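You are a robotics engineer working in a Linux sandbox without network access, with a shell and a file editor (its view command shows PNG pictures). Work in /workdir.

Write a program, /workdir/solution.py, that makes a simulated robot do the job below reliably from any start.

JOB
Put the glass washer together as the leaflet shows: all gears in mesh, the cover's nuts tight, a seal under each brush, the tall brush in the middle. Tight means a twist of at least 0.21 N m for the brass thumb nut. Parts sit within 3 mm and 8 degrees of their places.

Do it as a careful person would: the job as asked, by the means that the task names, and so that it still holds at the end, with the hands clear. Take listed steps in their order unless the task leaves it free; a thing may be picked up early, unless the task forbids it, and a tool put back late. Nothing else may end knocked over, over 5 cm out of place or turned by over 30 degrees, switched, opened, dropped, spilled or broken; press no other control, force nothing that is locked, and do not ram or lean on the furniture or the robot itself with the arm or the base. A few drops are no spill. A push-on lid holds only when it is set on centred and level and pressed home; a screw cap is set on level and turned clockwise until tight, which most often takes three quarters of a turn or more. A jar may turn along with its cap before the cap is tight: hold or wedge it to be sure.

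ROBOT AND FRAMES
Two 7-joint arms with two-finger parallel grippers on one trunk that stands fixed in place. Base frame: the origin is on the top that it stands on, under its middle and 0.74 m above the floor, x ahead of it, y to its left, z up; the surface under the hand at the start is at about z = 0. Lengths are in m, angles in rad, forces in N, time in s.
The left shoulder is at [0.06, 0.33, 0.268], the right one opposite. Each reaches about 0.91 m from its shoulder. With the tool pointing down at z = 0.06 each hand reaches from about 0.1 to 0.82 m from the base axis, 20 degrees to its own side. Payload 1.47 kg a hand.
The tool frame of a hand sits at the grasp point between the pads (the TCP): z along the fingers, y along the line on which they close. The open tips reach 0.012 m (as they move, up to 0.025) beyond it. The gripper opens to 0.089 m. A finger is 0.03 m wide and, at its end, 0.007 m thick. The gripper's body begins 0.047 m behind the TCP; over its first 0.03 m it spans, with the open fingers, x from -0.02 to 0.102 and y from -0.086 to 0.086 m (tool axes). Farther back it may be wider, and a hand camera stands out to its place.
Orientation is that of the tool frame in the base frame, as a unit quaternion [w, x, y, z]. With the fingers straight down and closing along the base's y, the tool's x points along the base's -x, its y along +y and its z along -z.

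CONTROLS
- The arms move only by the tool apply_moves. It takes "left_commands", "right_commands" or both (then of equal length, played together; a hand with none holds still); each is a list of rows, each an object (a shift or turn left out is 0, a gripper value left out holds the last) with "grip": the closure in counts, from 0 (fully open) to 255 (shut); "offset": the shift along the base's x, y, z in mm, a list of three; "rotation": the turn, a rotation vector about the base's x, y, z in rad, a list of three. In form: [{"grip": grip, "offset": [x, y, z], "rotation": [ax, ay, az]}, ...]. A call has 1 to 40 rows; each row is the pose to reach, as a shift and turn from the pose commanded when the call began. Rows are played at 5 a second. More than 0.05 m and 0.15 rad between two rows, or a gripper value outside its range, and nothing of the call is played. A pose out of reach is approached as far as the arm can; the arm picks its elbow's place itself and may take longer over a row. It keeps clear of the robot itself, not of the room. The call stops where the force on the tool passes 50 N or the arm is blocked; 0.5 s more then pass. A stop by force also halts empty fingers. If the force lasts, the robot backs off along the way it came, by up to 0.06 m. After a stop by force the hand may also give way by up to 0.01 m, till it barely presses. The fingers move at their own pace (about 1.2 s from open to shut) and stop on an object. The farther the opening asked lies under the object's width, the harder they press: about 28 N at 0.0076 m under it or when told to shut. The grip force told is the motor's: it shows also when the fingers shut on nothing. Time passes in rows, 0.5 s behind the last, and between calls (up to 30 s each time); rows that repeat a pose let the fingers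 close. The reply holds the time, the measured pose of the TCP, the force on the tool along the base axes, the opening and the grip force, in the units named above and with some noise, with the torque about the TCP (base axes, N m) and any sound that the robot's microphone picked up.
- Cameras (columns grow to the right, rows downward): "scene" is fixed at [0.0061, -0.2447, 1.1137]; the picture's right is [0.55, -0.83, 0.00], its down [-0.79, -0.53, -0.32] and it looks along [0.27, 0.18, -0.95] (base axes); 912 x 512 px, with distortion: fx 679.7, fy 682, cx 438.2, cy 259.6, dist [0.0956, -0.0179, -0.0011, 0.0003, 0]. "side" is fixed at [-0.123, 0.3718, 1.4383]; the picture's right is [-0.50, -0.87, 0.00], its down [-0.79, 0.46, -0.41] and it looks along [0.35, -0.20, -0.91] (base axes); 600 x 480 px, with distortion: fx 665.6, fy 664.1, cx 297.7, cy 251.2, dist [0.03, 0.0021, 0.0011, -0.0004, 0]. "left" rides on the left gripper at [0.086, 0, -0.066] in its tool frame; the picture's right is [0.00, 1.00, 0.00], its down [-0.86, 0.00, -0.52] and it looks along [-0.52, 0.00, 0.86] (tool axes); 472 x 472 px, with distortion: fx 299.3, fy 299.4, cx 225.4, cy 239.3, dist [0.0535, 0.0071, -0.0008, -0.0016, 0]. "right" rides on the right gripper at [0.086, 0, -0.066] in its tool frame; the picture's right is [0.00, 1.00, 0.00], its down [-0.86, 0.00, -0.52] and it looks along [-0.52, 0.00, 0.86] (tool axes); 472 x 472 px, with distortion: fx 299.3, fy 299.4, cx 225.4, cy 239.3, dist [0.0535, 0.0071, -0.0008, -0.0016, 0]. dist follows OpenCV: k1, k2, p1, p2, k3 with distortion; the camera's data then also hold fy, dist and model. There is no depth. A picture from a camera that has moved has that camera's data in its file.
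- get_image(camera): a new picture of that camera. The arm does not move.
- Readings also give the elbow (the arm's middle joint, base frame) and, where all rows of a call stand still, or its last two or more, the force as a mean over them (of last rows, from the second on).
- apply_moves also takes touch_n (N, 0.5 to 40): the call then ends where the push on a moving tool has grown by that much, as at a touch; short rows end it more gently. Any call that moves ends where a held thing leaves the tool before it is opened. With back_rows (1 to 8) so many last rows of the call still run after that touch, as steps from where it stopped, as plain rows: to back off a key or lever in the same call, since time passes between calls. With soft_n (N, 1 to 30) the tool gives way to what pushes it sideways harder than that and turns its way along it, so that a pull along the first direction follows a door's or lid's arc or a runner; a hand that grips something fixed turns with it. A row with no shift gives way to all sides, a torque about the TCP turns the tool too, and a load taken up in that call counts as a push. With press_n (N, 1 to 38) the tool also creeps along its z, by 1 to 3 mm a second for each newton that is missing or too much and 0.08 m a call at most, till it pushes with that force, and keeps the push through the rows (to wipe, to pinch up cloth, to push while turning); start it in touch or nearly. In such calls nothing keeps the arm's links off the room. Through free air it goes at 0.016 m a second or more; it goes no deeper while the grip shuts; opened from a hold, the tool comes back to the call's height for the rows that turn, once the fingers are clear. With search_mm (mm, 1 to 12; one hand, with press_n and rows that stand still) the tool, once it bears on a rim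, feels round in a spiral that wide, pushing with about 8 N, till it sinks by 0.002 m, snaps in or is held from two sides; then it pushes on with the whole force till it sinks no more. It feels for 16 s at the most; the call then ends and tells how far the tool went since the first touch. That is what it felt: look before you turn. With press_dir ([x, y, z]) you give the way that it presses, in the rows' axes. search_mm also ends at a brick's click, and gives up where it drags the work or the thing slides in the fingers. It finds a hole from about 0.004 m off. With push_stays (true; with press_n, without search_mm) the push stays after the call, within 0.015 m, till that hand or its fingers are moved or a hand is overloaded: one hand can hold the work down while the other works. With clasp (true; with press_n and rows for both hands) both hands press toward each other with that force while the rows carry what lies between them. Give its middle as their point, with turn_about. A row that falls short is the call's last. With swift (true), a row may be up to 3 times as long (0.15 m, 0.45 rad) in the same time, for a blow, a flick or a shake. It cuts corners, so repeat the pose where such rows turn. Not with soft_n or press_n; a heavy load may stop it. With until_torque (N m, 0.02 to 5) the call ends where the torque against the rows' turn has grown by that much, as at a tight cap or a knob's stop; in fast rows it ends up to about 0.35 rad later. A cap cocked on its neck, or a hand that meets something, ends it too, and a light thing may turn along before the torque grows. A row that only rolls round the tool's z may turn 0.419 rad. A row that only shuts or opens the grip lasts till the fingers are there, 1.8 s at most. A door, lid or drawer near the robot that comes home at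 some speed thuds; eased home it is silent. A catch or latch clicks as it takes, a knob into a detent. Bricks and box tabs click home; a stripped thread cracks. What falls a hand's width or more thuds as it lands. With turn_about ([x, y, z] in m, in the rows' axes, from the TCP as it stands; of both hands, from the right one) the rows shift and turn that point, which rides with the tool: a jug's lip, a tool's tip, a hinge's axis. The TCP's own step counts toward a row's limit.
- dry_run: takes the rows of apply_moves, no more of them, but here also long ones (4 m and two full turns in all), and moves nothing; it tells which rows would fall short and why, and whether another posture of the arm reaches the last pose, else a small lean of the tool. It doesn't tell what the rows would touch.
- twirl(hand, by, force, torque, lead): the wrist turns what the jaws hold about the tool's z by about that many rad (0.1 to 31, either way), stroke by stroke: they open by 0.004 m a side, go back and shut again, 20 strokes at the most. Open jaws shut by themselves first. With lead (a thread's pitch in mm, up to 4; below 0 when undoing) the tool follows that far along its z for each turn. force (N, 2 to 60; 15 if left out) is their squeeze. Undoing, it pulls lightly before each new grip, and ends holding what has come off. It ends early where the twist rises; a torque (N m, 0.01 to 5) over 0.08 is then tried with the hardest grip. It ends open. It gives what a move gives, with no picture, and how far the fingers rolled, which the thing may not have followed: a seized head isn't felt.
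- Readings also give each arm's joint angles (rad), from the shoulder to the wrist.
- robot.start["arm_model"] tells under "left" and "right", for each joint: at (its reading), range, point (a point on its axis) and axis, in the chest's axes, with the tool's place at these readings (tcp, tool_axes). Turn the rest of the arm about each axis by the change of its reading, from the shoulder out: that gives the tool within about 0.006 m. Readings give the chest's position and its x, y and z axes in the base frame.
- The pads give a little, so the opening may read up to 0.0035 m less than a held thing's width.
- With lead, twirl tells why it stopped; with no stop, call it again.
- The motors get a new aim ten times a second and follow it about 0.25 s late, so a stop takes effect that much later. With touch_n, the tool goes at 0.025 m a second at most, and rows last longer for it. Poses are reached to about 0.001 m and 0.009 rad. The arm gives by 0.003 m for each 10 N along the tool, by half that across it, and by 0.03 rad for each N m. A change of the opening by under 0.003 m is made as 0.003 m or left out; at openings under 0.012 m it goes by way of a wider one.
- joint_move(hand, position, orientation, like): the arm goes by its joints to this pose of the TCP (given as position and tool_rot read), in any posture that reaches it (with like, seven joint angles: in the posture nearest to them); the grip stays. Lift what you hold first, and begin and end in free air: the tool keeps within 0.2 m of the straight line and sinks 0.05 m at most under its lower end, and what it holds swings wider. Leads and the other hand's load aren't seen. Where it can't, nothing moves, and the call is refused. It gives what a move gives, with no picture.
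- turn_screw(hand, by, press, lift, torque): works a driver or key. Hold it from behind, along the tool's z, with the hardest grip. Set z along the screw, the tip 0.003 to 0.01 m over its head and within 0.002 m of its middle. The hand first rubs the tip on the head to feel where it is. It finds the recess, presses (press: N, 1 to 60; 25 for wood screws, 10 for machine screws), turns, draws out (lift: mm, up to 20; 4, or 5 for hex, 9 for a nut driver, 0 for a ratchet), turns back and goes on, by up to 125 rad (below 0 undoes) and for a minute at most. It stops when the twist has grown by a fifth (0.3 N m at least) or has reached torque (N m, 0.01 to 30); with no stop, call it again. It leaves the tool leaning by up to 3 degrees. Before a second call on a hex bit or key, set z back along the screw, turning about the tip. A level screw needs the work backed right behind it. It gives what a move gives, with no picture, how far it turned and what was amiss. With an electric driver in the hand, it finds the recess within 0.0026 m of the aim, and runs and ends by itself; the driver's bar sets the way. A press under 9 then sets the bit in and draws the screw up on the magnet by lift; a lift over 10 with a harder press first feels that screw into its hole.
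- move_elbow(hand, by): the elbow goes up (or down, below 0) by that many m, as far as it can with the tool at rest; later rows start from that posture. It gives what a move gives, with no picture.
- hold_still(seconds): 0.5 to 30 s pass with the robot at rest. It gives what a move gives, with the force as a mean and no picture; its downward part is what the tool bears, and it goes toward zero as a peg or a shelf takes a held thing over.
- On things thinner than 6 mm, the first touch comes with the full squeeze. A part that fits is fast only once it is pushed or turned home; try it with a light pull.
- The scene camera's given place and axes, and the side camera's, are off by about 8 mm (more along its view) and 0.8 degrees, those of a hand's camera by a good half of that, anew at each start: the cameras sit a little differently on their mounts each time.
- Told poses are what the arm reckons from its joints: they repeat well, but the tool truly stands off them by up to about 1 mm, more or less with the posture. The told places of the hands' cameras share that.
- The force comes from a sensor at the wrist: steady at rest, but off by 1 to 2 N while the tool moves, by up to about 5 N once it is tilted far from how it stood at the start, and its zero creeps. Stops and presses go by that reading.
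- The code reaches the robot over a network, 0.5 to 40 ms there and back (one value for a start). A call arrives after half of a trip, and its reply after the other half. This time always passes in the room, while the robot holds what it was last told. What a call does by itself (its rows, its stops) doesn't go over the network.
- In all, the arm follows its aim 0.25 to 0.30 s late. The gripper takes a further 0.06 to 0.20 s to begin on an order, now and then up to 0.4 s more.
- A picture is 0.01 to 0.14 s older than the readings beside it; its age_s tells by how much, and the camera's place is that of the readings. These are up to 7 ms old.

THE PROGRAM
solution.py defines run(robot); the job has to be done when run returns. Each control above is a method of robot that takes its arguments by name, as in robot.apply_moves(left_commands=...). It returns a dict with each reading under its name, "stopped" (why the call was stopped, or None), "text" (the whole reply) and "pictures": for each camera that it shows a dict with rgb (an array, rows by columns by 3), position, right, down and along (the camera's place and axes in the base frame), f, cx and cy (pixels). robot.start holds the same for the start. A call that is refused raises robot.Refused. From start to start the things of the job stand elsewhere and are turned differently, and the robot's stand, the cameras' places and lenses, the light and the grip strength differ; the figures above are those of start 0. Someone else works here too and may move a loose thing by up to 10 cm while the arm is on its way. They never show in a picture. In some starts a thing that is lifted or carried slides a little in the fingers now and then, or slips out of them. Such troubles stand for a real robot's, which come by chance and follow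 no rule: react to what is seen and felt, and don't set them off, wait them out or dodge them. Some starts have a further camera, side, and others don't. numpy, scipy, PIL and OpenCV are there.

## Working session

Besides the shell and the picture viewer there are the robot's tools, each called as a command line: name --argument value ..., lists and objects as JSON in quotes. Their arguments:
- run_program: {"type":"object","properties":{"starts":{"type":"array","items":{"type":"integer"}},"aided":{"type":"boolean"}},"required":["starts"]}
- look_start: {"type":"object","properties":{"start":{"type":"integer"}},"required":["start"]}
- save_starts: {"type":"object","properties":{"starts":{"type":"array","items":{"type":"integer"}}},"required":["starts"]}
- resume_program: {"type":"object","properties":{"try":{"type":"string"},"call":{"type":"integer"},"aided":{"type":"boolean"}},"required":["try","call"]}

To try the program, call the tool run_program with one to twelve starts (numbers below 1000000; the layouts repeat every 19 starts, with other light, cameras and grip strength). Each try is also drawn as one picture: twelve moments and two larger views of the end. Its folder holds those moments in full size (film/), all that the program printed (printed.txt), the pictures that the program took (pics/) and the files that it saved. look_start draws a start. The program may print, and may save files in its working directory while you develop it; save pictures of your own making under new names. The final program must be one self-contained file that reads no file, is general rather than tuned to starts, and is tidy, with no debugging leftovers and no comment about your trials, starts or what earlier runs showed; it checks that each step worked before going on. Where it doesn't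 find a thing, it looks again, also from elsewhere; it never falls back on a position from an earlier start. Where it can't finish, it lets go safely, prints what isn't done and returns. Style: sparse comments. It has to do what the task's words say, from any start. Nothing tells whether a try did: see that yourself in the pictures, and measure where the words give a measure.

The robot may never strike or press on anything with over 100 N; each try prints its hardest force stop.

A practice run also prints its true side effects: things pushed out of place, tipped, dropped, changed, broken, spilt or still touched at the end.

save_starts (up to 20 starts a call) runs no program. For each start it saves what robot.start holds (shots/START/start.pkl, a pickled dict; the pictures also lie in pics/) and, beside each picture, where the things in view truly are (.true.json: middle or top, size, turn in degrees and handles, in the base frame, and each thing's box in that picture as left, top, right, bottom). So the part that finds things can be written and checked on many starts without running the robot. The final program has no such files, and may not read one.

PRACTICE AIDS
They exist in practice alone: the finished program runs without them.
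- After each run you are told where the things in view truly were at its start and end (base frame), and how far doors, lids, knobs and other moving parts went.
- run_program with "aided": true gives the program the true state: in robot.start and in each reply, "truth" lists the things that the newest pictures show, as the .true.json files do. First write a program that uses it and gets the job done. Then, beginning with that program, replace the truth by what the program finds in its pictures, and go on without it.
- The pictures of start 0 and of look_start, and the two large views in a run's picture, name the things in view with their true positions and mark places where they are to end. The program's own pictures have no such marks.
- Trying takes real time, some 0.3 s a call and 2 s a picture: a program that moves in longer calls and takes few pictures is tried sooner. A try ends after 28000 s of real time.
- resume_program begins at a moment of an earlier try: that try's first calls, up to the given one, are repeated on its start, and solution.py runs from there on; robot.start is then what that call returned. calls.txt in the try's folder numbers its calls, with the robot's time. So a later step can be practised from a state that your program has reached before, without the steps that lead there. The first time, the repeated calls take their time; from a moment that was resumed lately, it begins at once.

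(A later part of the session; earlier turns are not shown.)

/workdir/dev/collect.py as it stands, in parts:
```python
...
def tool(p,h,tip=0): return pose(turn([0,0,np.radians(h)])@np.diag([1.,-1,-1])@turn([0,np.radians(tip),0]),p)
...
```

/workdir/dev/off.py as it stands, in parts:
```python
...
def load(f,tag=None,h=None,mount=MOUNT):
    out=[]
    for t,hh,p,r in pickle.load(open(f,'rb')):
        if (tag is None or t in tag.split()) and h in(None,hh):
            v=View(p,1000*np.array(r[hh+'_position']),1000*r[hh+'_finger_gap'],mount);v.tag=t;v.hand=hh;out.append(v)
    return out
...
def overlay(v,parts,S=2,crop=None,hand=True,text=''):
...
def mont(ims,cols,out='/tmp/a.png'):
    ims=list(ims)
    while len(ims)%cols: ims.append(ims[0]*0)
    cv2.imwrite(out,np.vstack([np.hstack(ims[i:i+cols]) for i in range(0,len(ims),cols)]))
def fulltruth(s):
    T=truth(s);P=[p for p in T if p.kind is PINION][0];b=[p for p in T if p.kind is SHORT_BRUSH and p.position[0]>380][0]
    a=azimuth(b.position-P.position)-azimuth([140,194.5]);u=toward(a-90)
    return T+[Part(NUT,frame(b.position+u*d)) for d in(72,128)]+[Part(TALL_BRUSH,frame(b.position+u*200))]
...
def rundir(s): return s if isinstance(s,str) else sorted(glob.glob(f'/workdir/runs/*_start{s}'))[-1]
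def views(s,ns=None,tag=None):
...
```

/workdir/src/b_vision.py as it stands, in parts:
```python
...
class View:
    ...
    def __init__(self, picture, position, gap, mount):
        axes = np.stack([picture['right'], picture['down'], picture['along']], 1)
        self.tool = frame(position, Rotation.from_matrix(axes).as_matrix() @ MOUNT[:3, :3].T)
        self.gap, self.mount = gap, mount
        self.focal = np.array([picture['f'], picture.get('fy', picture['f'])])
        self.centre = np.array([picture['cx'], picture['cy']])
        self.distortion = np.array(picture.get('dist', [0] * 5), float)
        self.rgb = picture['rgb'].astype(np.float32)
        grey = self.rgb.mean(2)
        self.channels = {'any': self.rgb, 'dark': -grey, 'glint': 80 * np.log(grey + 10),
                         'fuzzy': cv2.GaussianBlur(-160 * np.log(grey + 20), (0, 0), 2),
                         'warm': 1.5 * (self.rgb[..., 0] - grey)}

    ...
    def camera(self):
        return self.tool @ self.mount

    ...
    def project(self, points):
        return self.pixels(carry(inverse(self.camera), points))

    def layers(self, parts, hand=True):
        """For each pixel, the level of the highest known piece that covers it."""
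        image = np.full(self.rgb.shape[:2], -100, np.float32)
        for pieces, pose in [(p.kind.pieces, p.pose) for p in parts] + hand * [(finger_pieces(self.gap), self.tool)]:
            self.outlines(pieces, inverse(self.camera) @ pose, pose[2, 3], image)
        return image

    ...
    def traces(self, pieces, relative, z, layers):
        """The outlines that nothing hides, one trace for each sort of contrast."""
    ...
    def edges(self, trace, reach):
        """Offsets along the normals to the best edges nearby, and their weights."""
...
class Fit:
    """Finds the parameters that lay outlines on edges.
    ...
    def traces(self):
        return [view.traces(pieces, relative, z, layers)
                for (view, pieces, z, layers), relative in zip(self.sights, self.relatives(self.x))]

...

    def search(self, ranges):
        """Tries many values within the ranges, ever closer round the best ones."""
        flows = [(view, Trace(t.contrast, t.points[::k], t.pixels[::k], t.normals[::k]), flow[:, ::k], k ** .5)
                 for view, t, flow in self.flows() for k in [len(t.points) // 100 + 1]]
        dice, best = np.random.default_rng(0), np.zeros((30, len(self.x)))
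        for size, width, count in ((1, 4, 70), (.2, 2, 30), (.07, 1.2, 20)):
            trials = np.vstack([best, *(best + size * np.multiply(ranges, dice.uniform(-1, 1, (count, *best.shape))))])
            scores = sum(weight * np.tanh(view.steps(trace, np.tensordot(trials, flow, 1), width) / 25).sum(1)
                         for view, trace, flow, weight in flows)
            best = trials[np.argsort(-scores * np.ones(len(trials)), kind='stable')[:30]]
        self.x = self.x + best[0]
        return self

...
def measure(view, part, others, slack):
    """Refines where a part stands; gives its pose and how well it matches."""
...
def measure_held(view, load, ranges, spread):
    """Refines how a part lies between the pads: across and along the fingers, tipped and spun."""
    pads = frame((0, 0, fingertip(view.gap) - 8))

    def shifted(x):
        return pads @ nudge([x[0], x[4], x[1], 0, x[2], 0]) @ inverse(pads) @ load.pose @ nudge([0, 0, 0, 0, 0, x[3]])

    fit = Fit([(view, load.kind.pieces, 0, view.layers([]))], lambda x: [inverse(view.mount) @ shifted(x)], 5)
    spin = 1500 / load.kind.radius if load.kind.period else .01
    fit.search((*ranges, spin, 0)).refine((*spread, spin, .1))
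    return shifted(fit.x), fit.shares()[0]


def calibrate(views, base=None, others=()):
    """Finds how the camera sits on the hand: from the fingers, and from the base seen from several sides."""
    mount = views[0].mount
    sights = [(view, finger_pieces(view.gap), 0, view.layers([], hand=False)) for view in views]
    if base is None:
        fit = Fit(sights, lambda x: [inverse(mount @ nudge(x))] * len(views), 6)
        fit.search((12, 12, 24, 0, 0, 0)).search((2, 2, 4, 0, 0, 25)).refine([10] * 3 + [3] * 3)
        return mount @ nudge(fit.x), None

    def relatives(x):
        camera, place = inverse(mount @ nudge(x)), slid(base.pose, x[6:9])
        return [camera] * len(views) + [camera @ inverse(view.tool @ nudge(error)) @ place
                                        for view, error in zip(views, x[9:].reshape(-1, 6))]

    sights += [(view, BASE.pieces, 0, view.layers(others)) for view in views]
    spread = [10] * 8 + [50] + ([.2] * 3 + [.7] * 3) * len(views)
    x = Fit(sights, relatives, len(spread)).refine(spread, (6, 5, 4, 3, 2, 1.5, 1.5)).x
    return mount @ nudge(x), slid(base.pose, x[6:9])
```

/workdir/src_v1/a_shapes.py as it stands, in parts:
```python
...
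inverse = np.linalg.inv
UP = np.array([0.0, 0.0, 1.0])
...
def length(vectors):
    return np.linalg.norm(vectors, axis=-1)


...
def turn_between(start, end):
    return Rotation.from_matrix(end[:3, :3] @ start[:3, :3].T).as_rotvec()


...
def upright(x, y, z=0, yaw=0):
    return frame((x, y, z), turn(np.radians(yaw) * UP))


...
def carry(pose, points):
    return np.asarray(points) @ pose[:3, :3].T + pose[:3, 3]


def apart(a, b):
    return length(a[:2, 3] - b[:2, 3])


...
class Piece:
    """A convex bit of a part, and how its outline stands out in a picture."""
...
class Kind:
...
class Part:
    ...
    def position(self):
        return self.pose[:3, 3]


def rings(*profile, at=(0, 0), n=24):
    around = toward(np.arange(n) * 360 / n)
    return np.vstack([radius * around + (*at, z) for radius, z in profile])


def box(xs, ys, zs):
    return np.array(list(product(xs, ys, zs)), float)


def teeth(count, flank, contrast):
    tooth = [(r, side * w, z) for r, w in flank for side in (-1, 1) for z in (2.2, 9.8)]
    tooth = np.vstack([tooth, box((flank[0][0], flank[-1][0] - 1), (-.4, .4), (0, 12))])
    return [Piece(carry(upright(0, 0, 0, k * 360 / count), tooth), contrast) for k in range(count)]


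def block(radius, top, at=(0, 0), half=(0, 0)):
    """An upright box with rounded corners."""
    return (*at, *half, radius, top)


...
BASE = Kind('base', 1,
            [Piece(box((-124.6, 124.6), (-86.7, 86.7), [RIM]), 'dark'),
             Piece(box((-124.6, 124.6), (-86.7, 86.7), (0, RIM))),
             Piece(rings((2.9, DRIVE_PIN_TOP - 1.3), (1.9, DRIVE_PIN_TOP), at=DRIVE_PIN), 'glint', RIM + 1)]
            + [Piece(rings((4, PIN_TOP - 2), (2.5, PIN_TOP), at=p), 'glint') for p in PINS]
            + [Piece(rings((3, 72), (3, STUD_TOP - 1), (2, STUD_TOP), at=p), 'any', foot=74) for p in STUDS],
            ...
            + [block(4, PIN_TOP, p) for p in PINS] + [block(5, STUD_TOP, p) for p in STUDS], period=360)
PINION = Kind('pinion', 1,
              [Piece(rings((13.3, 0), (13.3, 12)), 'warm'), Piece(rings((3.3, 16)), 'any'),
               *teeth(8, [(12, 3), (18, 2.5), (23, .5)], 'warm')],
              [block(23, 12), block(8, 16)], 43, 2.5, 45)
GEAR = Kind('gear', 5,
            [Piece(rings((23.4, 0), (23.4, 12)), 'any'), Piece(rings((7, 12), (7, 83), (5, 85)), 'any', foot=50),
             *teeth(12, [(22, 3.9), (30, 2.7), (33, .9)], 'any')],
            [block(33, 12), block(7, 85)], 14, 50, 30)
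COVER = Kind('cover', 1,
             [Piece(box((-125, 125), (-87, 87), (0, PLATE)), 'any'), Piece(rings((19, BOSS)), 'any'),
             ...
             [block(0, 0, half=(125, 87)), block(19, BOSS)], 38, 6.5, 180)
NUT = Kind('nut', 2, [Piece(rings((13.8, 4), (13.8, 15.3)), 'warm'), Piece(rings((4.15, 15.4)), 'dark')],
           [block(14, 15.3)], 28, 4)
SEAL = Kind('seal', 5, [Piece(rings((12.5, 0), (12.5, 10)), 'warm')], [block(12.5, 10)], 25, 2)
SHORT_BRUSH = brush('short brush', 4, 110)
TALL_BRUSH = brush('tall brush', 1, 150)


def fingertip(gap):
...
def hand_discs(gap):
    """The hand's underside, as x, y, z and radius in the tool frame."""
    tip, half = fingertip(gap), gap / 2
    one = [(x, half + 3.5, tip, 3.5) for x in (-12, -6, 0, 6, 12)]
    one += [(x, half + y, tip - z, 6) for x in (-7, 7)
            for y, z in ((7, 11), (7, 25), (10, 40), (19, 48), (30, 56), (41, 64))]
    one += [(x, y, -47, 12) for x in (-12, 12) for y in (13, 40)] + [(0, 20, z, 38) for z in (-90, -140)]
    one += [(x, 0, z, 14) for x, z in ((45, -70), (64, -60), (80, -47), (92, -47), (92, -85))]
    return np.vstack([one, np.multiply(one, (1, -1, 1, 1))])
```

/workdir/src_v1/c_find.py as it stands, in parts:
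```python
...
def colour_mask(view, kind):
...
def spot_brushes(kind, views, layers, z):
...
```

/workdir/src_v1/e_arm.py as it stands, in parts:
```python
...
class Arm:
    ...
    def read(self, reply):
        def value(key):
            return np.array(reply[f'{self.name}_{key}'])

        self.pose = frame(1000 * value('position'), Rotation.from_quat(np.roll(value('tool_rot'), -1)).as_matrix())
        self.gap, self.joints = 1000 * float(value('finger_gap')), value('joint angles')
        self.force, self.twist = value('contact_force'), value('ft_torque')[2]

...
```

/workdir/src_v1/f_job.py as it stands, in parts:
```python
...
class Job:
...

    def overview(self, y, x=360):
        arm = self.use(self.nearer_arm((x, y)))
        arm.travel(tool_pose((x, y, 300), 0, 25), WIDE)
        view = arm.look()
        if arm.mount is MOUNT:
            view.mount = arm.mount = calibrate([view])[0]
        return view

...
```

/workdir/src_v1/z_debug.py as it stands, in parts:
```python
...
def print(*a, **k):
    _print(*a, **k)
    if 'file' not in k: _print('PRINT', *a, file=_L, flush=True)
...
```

View /tmp/a.png

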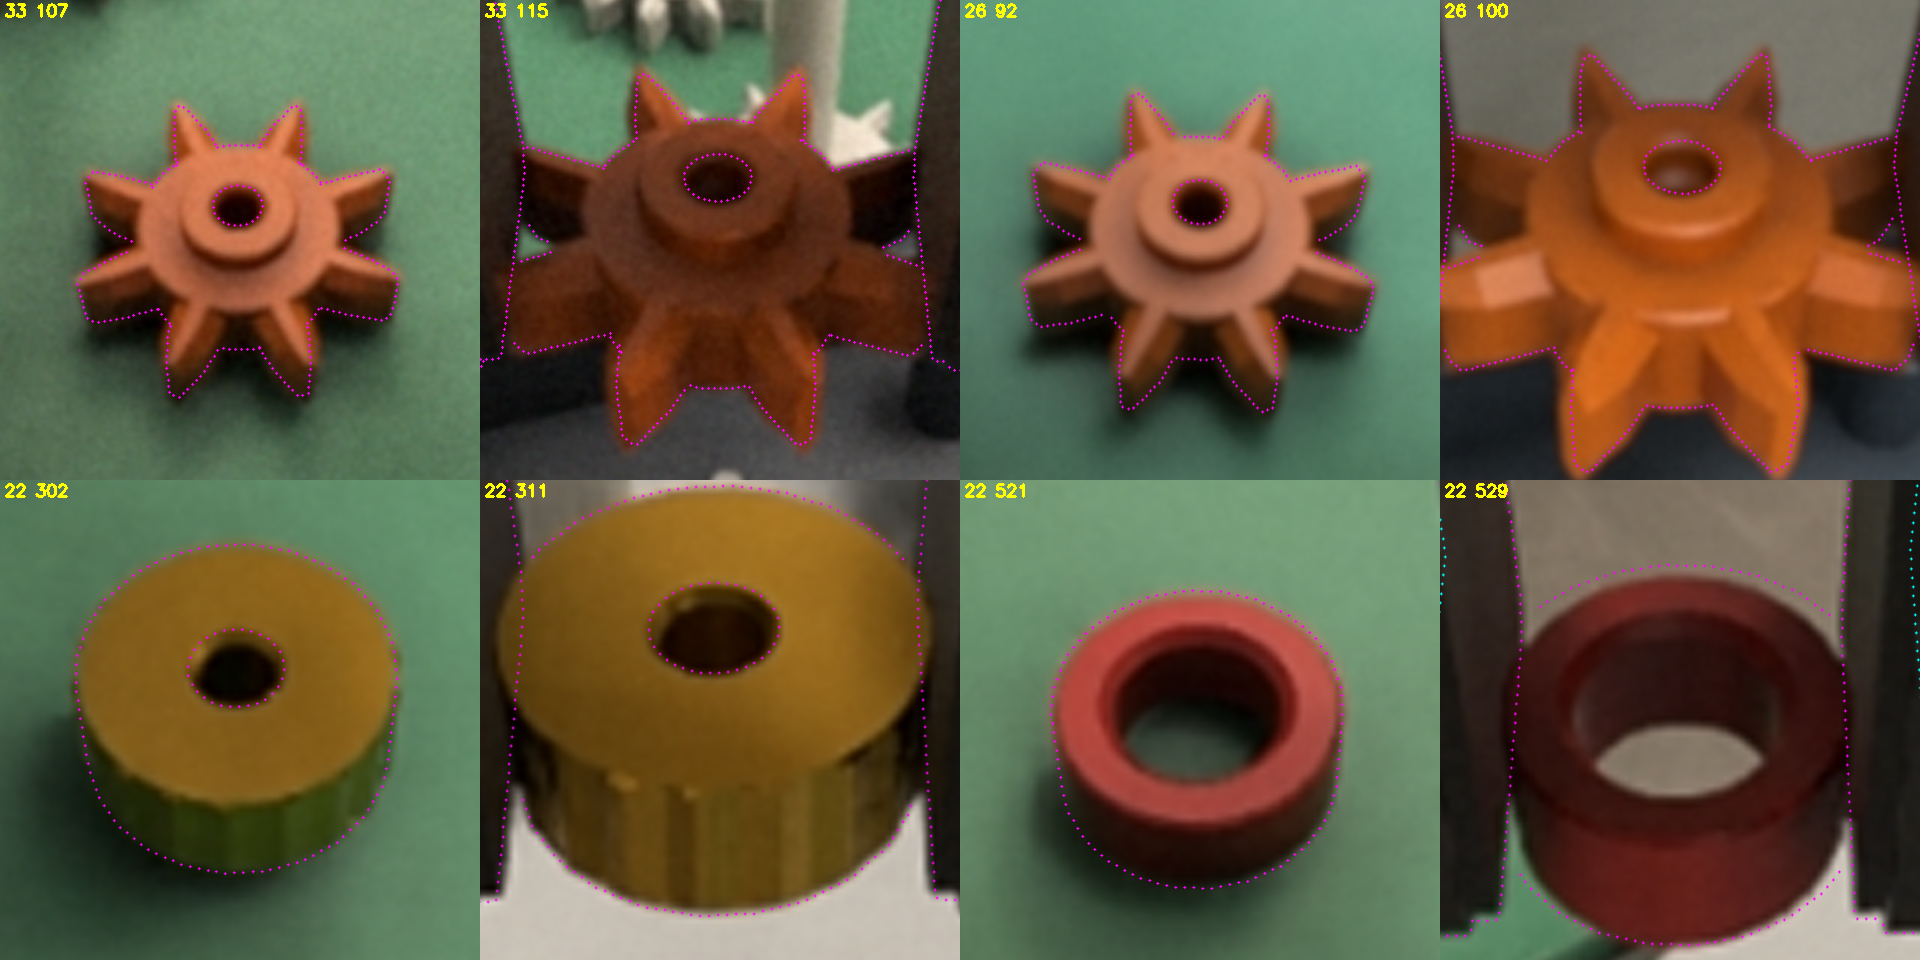

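```bash
cd /workdir && cat > dev/v4.py <<'EOF'
from off import *
def T_(n,fl,c,H,wr):
    tooth=[(r,s*w,z) for r,w in fl for s in(-1,1) for z in(c,H-c)]
    tooth=np.vstack([tooth,box((fl[0][0],fl[-1][0]-wr),(-.4,.4),(0,H))])
    return [Piece(carry(upright(0,0,0,k*360/n),tooth),'any') for k in range(n)]
def gear(p):
    R,w0,rm,wm,rt,wt,c,wr,H=p
    return [Piece(rings((R,0),(R,H)),'any'),Piece(rings((7,H),(7,83),(5,85)),'any',foot=50)]+T_(12,[(22,w0),(rm,wm),(rt,wt)],c,H,wr)
def pinion(p):
    R,w0,rm,wm,rt,wt,c,wr,hr,hz,H=p
    return [Piece(rings((R,0),(R,H)),'any'),Piece(rings((hr,hz)),'any')]+T_(8,[(12,w0),(rm,wm),(rt,wt)],c,H,wr)
def nut(p): return [Piece(rings((p[0],p[1]),(p[0],p[2]-.1)),'any'),Piece(rings((p[4],p[2])),'any'),Piece(rings((p[3],p[2]+.1)),'dark')]
def seal(p): return [Piece(rings((p[0],0),(p[0],p[1]-.1)),'any'),Piece(rings((p[2],p[1])),'any'),Piece(rings((p[3],p[1]+.1)),'any')]
V=[v for s in (22,26,33,35) for v in views(s,tag='put_on').values() if 'overview' not in v.tag and not (s==33 and v.n>180) and not(s==22 and v.n==547)]
ims=[]
for k,fn,p in((GEAR,gear,[23.4,3.9,30,2.7,33,.9,2.2,1,12]),(PINION,pinion,[13.3,3.5,19,2.9,23,.7,2.2,1,3.3,16,12]),(NUT,nut,[13.8,4,15.3,4.15,13.7]),(SEAL,seal,[12.1,10,12,8.3])):
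    p=np.array(p,float);k.pieces=fn(p);S=[]
    for v in V:
        if v.load and v.load.kind is k: S.append((0,v,Part(k,v.tool@v.load.pose),[]))
        for q in v.parts:
            d=length(v.camera[:3,3]-q.position)
            if not v.load and q.position[2]<6 and q.kind is k and d<260 and (abs(v.project(q.position+np.outer([0,k.height],UP))-236)<200).all(): S.append((d,v,q,v.parts))
    S=sorted(S,key=lambda a:a[0])[:26];S=[(v,q,T,v.layers([o for o in T if o is not q])) for d,v,q,T in S]
    def cost(p):
        pcs=fn(p);e=[]
        for v,q,T,L in S:
            for t in v.traces(pcs,inverse(v.camera)@q.pose,q.position[2],L):
                o,w=v.edges(t,3);e.append(np.where(w>0,o,3))
        e=np.concatenate(e);return (e*e/(e*e+.5)).mean()
    c0=None
    for it,st in enumerate((.5,.3,.2,.1,.1)):
        k.pieces=fn(p);sh=[];err=[]
        for v,q,T,L in S:
            if it==0:q.true=q.pose
            q.pose,a=measure(v,q,T,2.5);sh.append(a);err.append(v.tool[:3,:2].T@(q.pose-q.true)[:3,3])
        c=cost(p);c0=c0 or c
        for i in range(len(p)):
            for d in(st,-st):
                for _ in range(4):
                    n=p.copy();n[i]+=d;cn=cost(n)
                    if cn<c-3e-4:p,c=n,cn
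                    else:break
    print(k.name,len(S),p,'%.3f %.3f'%(c0,c),'share',np.percentile(sh,[0,20,50]),flush=True)
    ims+=[overlay(v,[q],{GEAR:3,PINION:4}.get(k,6),(q.position+UP*7,440),False) for v,q,T,L in (S[0],[s for s in S if s[2]][0])]
mont(ims,4)
EOF
cd dev; export OMP_NUM_THREADS=1 OPENBLAS_NUM_THREADS=1; time python v4.py
```

```text
gear 26 [23.4  3.9 29.7  2.7 32.9  1.2  2.2  0.1 12. ] 0.282 0.253 share [0.74 0.8  0.86]
pinion 14 [13.3  3.5 19.3  2.9 23.3  1.   2.2  1.2  3.9 16.1 12. ] 0.365 0.285 share [0.85 0.87 0.89]
nut 23 [13.8   4.   15.3   4.15 13.8 ] 0.268 0.237 share [0.82 0.84 0.88]
seal 26 [12.2 10.  12.3  8.5] 0.387 0.251 share [0.63 0.87 0.92]
real	0m44.894s
user	0m44.664s
sys	0m0.510s
```

View /tmp/a.png

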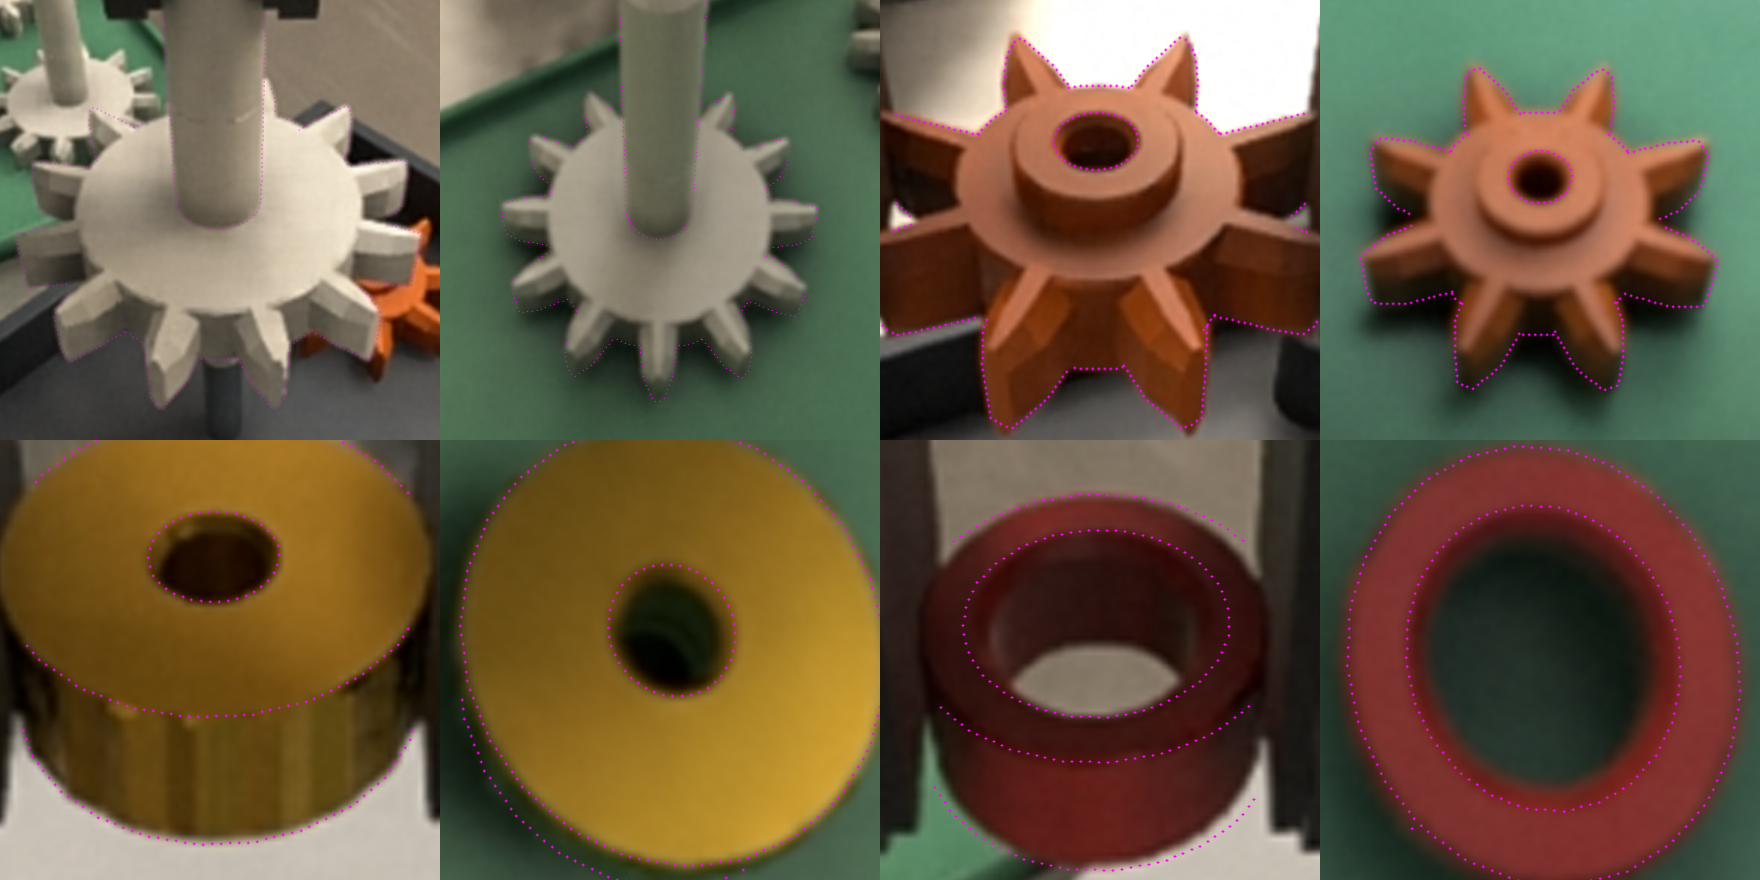

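```bash
cd /workdir && python - <<'EOF'
s=open('src/a_shapes.py').read()
a=s.index('def teeth');b=s.index('def block')
s=s[:a]+'''def teeth(count, *flank):
    tooth = [(r, side * w, z) for r, w in flank for side in (-1, 1) for z in (2.2, 9.8)]
    tooth = np.vstack([tooth, box((flank[0][0], flank[-1][0] - .7), (-.4, .4), (0, 12))])
    return [Piece(carry(upright(0, 0, 0, k * 360 / count), tooth), 'any') for k in range(count)]


'''+s[b:]
a=s.index("PINION = Kind");b=s.index('COVER = Kind')
s=s[:a]+'''PINION = Kind('pinion', 1,
              [Piece(rings((13.3, 0), (13.3, 12)), 'any'), Piece(rings((3.9, 16)), 'any'),
               *teeth(8, (12, 3.5), (19.3, 2.9), (23.3, 1))],
              [block(23, 12), block(8, 16)], 43.5, 2.5, 45)
GEAR = Kind('gear', 5,
            [Piece(rings((23.4, 0), (23.4, 12)), 'any'), Piece(rings((7, 12), (7, 83), (5, 85)), 'any', foot=50),
             *teeth(12, (22, 3.9), (29.7, 2.7), (33, 1.2))],
            [block(33, 12), block(7, 85)], 14, 50, 30)
'''+s[b:]
a=s.index("NUT = Kind");b=s.index('SHORT_BRUSH =')
s=s[:a]+'''NUT = Kind('nut', 2,
           [Piece(rings((13.8, 4), (13.8, 15.2)), 'any'), Piece(rings((13.8, 15.3)), 'any'),
            Piece(rings((4.15, 15.4)), 'dark')], [block(14, 15.3)], 28, 4)
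SEAL = Kind('seal', 5,
            [Piece(rings((12.2, 0), (12.2, 9.9)), 'any'), Piece(rings((12.25, 10)), 'any'),
             Piece(rings((8.5, 10.1)), 'any')], [block(12.25, 10)], 24.5, 2)
'''+s[b:]
s=s.replace("""    one += [(x, 0, z, 14) for x, z in ((45, -70), (64, -60), (80, -47), (92, -47), (92, -85))]
""","""    one += [(x, 0, z, 14) for x, z in ((45, -70), (64, -60), (80, -47), (92, -47), (92, -85))]
    one += [(x, 13, z, 14) for x in (-40, -58) for z in (-100, -150)]
""")
open('src/a_shapes.py','w').write(s)
s=open('src/b_vision.py').read()
s=s.replace("""(0, 0), 2),
                         'warm': 1.5 * (self.rgb[..., 0] - grey)}""","(0, 0), 2)}")
open('src/b_vision.py','w').write(s)
EOF
cat > /tmp/t.py <<'EOF'
exec(open('/workdir/dev/off.py').read())
for s in (33,26,22,35):
  for v in views(s,tag='put_on').values():
    if v.tag.endswith('take'):
        P=min([p for p in v.parts if p.position[2]<6 and p.kind is not BASE],key=lambda p:apart(p.pose,v.tool))
        new,sh=measure(v,P,v.parts,6);first=True
        l=[l for l in open(rundir(s)+'/log.txt') if l.startswith(f'  MEASURE {v.n} ')][0]
        old=np.array(l.split('[')[1].split(']')[0].split(),float);dx=v.tool[:3,0]@(new[:3,3]-old)
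    elif v.load and (first or v.n in(221,547)):
        first=False;o=[]
        for rg,sp in (((3,0,0),(3,.001,.01)),((0,12,0),(.001,5,.01)),((3,12,150),(3,5,100))):
            g,sh2=measure_held(v,v.load,rg,sp);o.append('| x%5.2f z%5.2f t%4.0f %.2f'%(*(g-v.load.pose)[[0,2],3],1000*turn_between(v.load.pose,g)[1],sh2))
        print(s,v.n,v.load.kind.name[:3],'hover dx%5.2f %.2f'%(dx,sh),*o)
EOF
export OMP_NUM_THREADS=1 OPENBLAS_NUM_THREADS=1; python /tmp/t.py
```

```text
33 115 pin hover dx 0.66 0.86 | x 0.62 z-0.00 t  -0 0.93 | x 0.00 z 0.57 t  -0 0.88 | x 1.33 z-0.59 t  14 0.94
33 144 gea hover dx-0.02 0.86 | x-0.62 z 0.00 t   0 0.91 | x-0.00 z-1.30 t   0 0.86 | x-0.73 z 0.15 t  -3 0.91
33 163 gea hover dx-0.01 0.80 | x-0.10 z 0.00 t  -0 0.89 | x-0.00 z-0.05 t  -0 0.90 | x-0.12 z-0.19 t -11 0.92
33 184 gea hover dx 0.01 0.77 | x-2.93 z 0.00 t  -0 0.52 | x 0.00 z-2.43 t   0 0.59 | x-7.44 z 9.39 t -92 0.57
33 212 gea hover dx 0.00 0.78 | x-4.21 z 0.00 t  -0 0.54 | x-0.00 z 0.22 t  -0 0.87 | x-6.12 z 2.68 t -31 0.61
33 221 gea hover dx 0.00 0.78 | x-3.21 z 0.00 t   0 0.51 | x-0.00 z-3.21 t   0 0.59 | x-4.45 z 2.44 t -83 0.56
33 254 gea hover dx-0.04 0.75 | x-3.09 z-0.00 t  -0 0.46 | x 0.00 z-14.55 t  -0 0.54 | x-2.80 z-16.08 t -71 0.86
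26 100 pin hover dx 0.84 0.88 | x 1.13 z-0.00 t  -0 0.87 | x 0.00 z 0.97 t  -0 0.79 | x 2.55 z-1.16 t  18 0.91
22 101 pin hover dx 0.19 0.90 | x 0.13 z-0.00 t   0 0.90 | x 0.00 z 0.09 t   0 0.89 | x 1.11 z-0.76 t  14 0.92
22 121 gea hover dx-0.00 0.83 | x-0.07 z 0.00 t  -0 0.86 | x-0.00 z-0.01 t  -0 0.86 | x-0.20 z 0.23 t   1 0.85
22 196 gea hover dx-0.00 0.79 | x 0.04 z-0.00 t   0 0.81 | x-0.00 z 0.39 t   0 0.89 | x-0.35 z 0.54 t  -5 0.89
22 216 gea hover dx-0.03 0.81 | x 0.04 z 0.00 t  -0 0.84 | x-0.00 z 0.23 t  -0 0.87 | x-0.23 z 0.31 t  -5 0.88
22 237 gea hover dx-0.00 0.83 | x 0.06 z 0.00 t   0 0.86 | x-0.00 z 0.20 t   0 0.87 | x-0.13 z 0.06 t  -7 0.88
22 268 gea hover dx 0.00 0.83 | x-0.30 z 0.00 t  -0 0.88 | x-0.00 z-0.47 t  -0 0.83 | x-0.48 z 0.17 t  -8 0.91
22 290 cov hover dx 0.00 0.94 | x-0.56 z 0.00 t   0 0.74 | x-0.00 z-0.27 t  -0 0.62 | x-0.58 z 0.26 t  -7 0.82
22 311 nut hover dx-0.10 0.86 | x-0.20 z 0.00 t   0 0.89 | x-0.00 z-0.16 t   0 0.89 | x-1.00 z 0.71 t  -2 0.88
22 351 nut hover dx-0.09 0.91 | x-0.54 z 0.00 t   0 0.90 | x-0.00 z-0.46 t   0 0.89 | x-1.15 z 0.51 t  -3 0.91
22 456 nut hover dx-0.05 0.90 | x 0.29 z 0.00 t   0 0.90 | x-0.00 z 0.29 t   0 0.90 | x-0.41 z 0.66 t  -2 0.90
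22 529 sea hover dx 0.54 0.93 | x 0.81 z 0.00 t   0 0.66 | x-0.00 z 0.76 t  -0 0.70 | x-3.13 z 3.37 t -46 0.82
22 542 sea hover dx 0.54 0.89 | x 0.52 z 0.00 t   0 0.73 | x-0.00 z 0.48 t  -0 0.77 | x-2.65 z 2.69 t -31 0.85
22 547 sea hover dx 0.54 0.89 | x 2.65 z-0.00 t  -0 0.37 | x 0.00 z 3.34 t  -0 0.37 | x-2.69 z-2.04 t-337 0.66
22 560 sea hover dx 0.26 0.95 | x 0.32 z 0.00 t   0 0.69 | x-0.00 z 0.34 t   0 0.72 | x-3.03 z 2.90 t -30 0.85
22 581 sea hover dx 0.58 0.87 | x 0.69 z 0.00 t   0 0.62 | x-0.00 z 0.63 t   0 0.70 | x-3.09 z 3.22 t -29 0.84
35 103 pin hover dx 0.65 0.92 | x 0.41 z-0.00 t   0 0.88 | x 0.00 z 0.36 t   0 0.89 | x 1.81 z-1.19 t  23 0.92
35 123 gea hover dx-0.04 0.81 | x-0.15 z 0.00 t   0 0.91 | x-0.00 z-0.10 t   0 0.90 | x-0.15 z-0.19 t  -7 0.90
35 144 gea hover dx 0.01 0.83 | x-0.19 z 0.00 t   0 0.93 | x-0.00 z-0.17 t   0 0.92 | x-0.20 z-0.11 t  -5 0.92
35 163 gea hover dx 0.00 0.90 | x-0.22 z 0.00 t   0 0.85 | x-0.00 z-0.29 t   0 0.84 | x-0.39 z 0.27 t  -3 0.86
35 184 gea hover dx-0.03 0.90 | x-0.43 z 0.00 t   0 0.83 | x-0.00 z-0.94 t   0 0.83 | x-0.54 z 0.20 t  -3 0.85
35 203 gea hover dx-0.01 0.84 | x-0.24 z 0.00 t   0 0.89 | x-0.00 z-0.30 t   0 0.89 | x-0.18 z-0.18 t  -4 0.89
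35 222 cov hover dx 0.01 0.95 | x 0.15 z 0.00 t   0 0.78 | x 0.00 z 0.31 t   0 0.74 | x 0.14 z 0.15 t  -1 0.78
```

```bash
cd /workdir && python - <<'EOF'
s=open('src/b_vision.py').read()
s=s.replace("def search(self, ranges):","def search(self, ranges, blur=1.7):")
s=s.replace("((1, 4, 70), (.2, 2, 30), (.07, 1.2, 20))","((1, blur, 80), (.15, blur ** .5, 25), (.05, 1.1, 15))")
s=s.replace("width) / 25).sum(1)","width) / 15).sum(1)")
s=s.replace("search((12, 12, 24, 0, 0, 0))","search((12, 12, 24, 0, 0, 0), 4)")
s=s.replace("""    fit = Fit([(view, load.kind.pieces, 0, view.layers([]))], lambda x: [inverse(view.mount) @ shifted(x)], 5)
""","""    camera = inverse(view.mount) @ np.diag([1, view.gap / SEAL.width if load.kind is SEAL else 1, 1, 1])
    fit = Fit([(view, load.kind.pieces, 0, view.layers([]))], lambda x: [camera @ shifted(x)], 5)
""")
s=s.replace("// 100 + 1","// 150 + 1")
open('src/b_vision.py','w').write(s)
EOF
export OMP_NUM_THREADS=1 OPENBLAS_NUM_THREADS=1; time python /tmp/t.py | grep -E "^33|sea"
```

```text
33 115 pin hover dx 0.66 0.85 | x 0.62 z-0.00 t  -0 0.93 | x 0.00 z 0.57 t  -0 0.88 | x 1.31 z-0.58 t  13 0.94
33 144 gea hover dx-0.03 0.87 | x-0.62 z 0.00 t   0 0.91 | x-0.00 z-1.29 t   0 0.85 | x-0.73 z 0.14 t  -3 0.91
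33 163 gea hover dx-0.00 0.79 | x-0.10 z 0.00 t  -0 0.89 | x-0.00 z-0.03 t  -0 0.91 | x-0.10 z-0.22 t -11 0.92
33 184 gea hover dx 0.01 0.77 | x-1.23 z 0.00 t   0 0.55 | x 0.00 z 4.94 t   0 0.81 | x 1.26 z 3.25 t  21 0.86
33 212 gea hover dx 0.00 0.77 | x-0.02 z 0.00 t  -0 0.86 | x-0.00 z 0.22 t  -0 0.86 | x-0.23 z 0.00 t -10 0.88
33 221 gea hover dx 0.00 0.77 | x 2.35 z 0.00 t   0 0.69 | x-0.00 z 4.08 t   0 0.86 | x-0.04 z 3.94 t  -4 0.86
33 254 gea hover dx-0.03 0.75 | x-3.27 z-0.00 t   0 0.47 | x 0.00 z-4.55 t   0 0.49 | x-2.81 z-16.07 t -71 0.86
22 529 sea hover dx 0.54 0.93 | x 0.69 z 0.00 t   0 0.85 | x-0.00 z 0.64 t   0 0.81 | x-0.32 z 0.94 t  -3 0.82
22 542 sea hover dx 0.55 0.88 | x 0.44 z-0.00 t  -0 0.81 | x 0.00 z 0.39 t  -0 0.79 | x 1.49 z-0.91 t   7 0.80
22 547 sea hover dx 0.55 0.88 | x-1.36 z 0.00 t   0 0.49 | x 0.00 z 3.71 t  -0 0.46 | x 4.28 z-7.05 t -13 0.55
22 560 sea hover dx 0.26 0.95 | x 0.25 z 0.00 t   0 0.83 | x-0.00 z 0.25 t   0 0.83 | x-0.21 z 0.48 t  10 0.83
22 581 sea hover dx 0.58 0.87 | x 0.54 z 0.00 t   0 0.85 | x-0.00 z 0.52 t   0 0.83 | x-0.27 z 0.81 t  12 0.85
real	0m9.885s
user	0m9.568s
sys	0m0.543s
```

```bash
cd /workdir && cat > /tmp/t.py <<'EOF'
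exec(open('/workdir/dev/off.py').read())
ims=[]
V=list(views(22,tag='get_bearings').values())
for v in V: v.mount=[w for w in V if w.hand==v.hand][-1].mount
P=Part(SHORT_BRUSH,upright(154,519));O=V[-1].parts
L=[v.layers(O) for v in V]
print([p[:2,3] for p in spot_brushes(SHORT_BRUSH,V,L,4)])
for v in V:
    px=v.project(P.position+np.outer([0,110],UP))
    if (abs(px[0]-236)<236).all(): print(v.n,px.round().ravel(),measure(v,P,O,8)[1]);ims.append(overlay(v,[P],1,text=str(v.n)))
ims=ims[:4]
V=list(views(26,tag='get_bearings').values())
for v in V[2:4]:
    ims.append(overlay(v,[],1,hand=False));ims.append(np.dstack([colour_mask(v,k) for k in (NUT,PINION,SEAL)]).astype(np.uint8)[::-1,::-1]*255)
    rgb=cv2.GaussianBlur(v.rgb,(0,0),.8);grey=rgb.mean(2)
    plain = (grey > 70) & (grey < 235) & (np.ptp(rgb, axis=2) < .35 * grey) & (rgb[..., 1] < 1.07 * grey)
    w=np.median(rgb[plain],0);print(w,plain.mean())
    hsv=cv2.cvtColor((rgb/w).astype(np.float32),cv2.COLOR_RGB2HSV)
    for q in fulltruth(26):
        if q.kind in(NUT,PINION):
            c,r=v.project(q.position[None]+(8,3,14))[0].round().astype(int)
            if 0<c<472: print(q.kind.name,rgb[r,c],hsv[r,c])
mont(ims,4)
EOF
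export OMP_NUM_THREADS=1 OPENBLAS_NUM_THREADS=1; time python /tmp/t.py
```

```text
[array([162., 518.])]
6 [ 75. 395.  15. 469.] 0.0
31 [238. 412. 241. 500.] 0.0
51 [241. 394. 247. 465.] 0.53125
54 [116. 396.  73. 470.] 0.5
75 [119. 471.  76. 576.] 0.0
[131.2  132.06 124.35] 0.42015135736857223
pinion [147.73  83.1   52.9 ] [17.46  0.62  1.13]
nut [88.09 69.69 20.41] [43.01  0.76  0.67]
nut [88.7  70.47 21.47] [43.03  0.74  0.68]
[131.5  131.83 123.99] 0.5025046681987935
pinion [157.19  77.98  32.47] [21.19  0.78  1.2 ]
nut [76.42 60.41 17.17] [43.35  0.76  0.58]
nut [75.98 61.05 19.82] [43.53  0.72  0.58]
real	0m6.476s
user	0m5.663s
sys	0m0.864s
```

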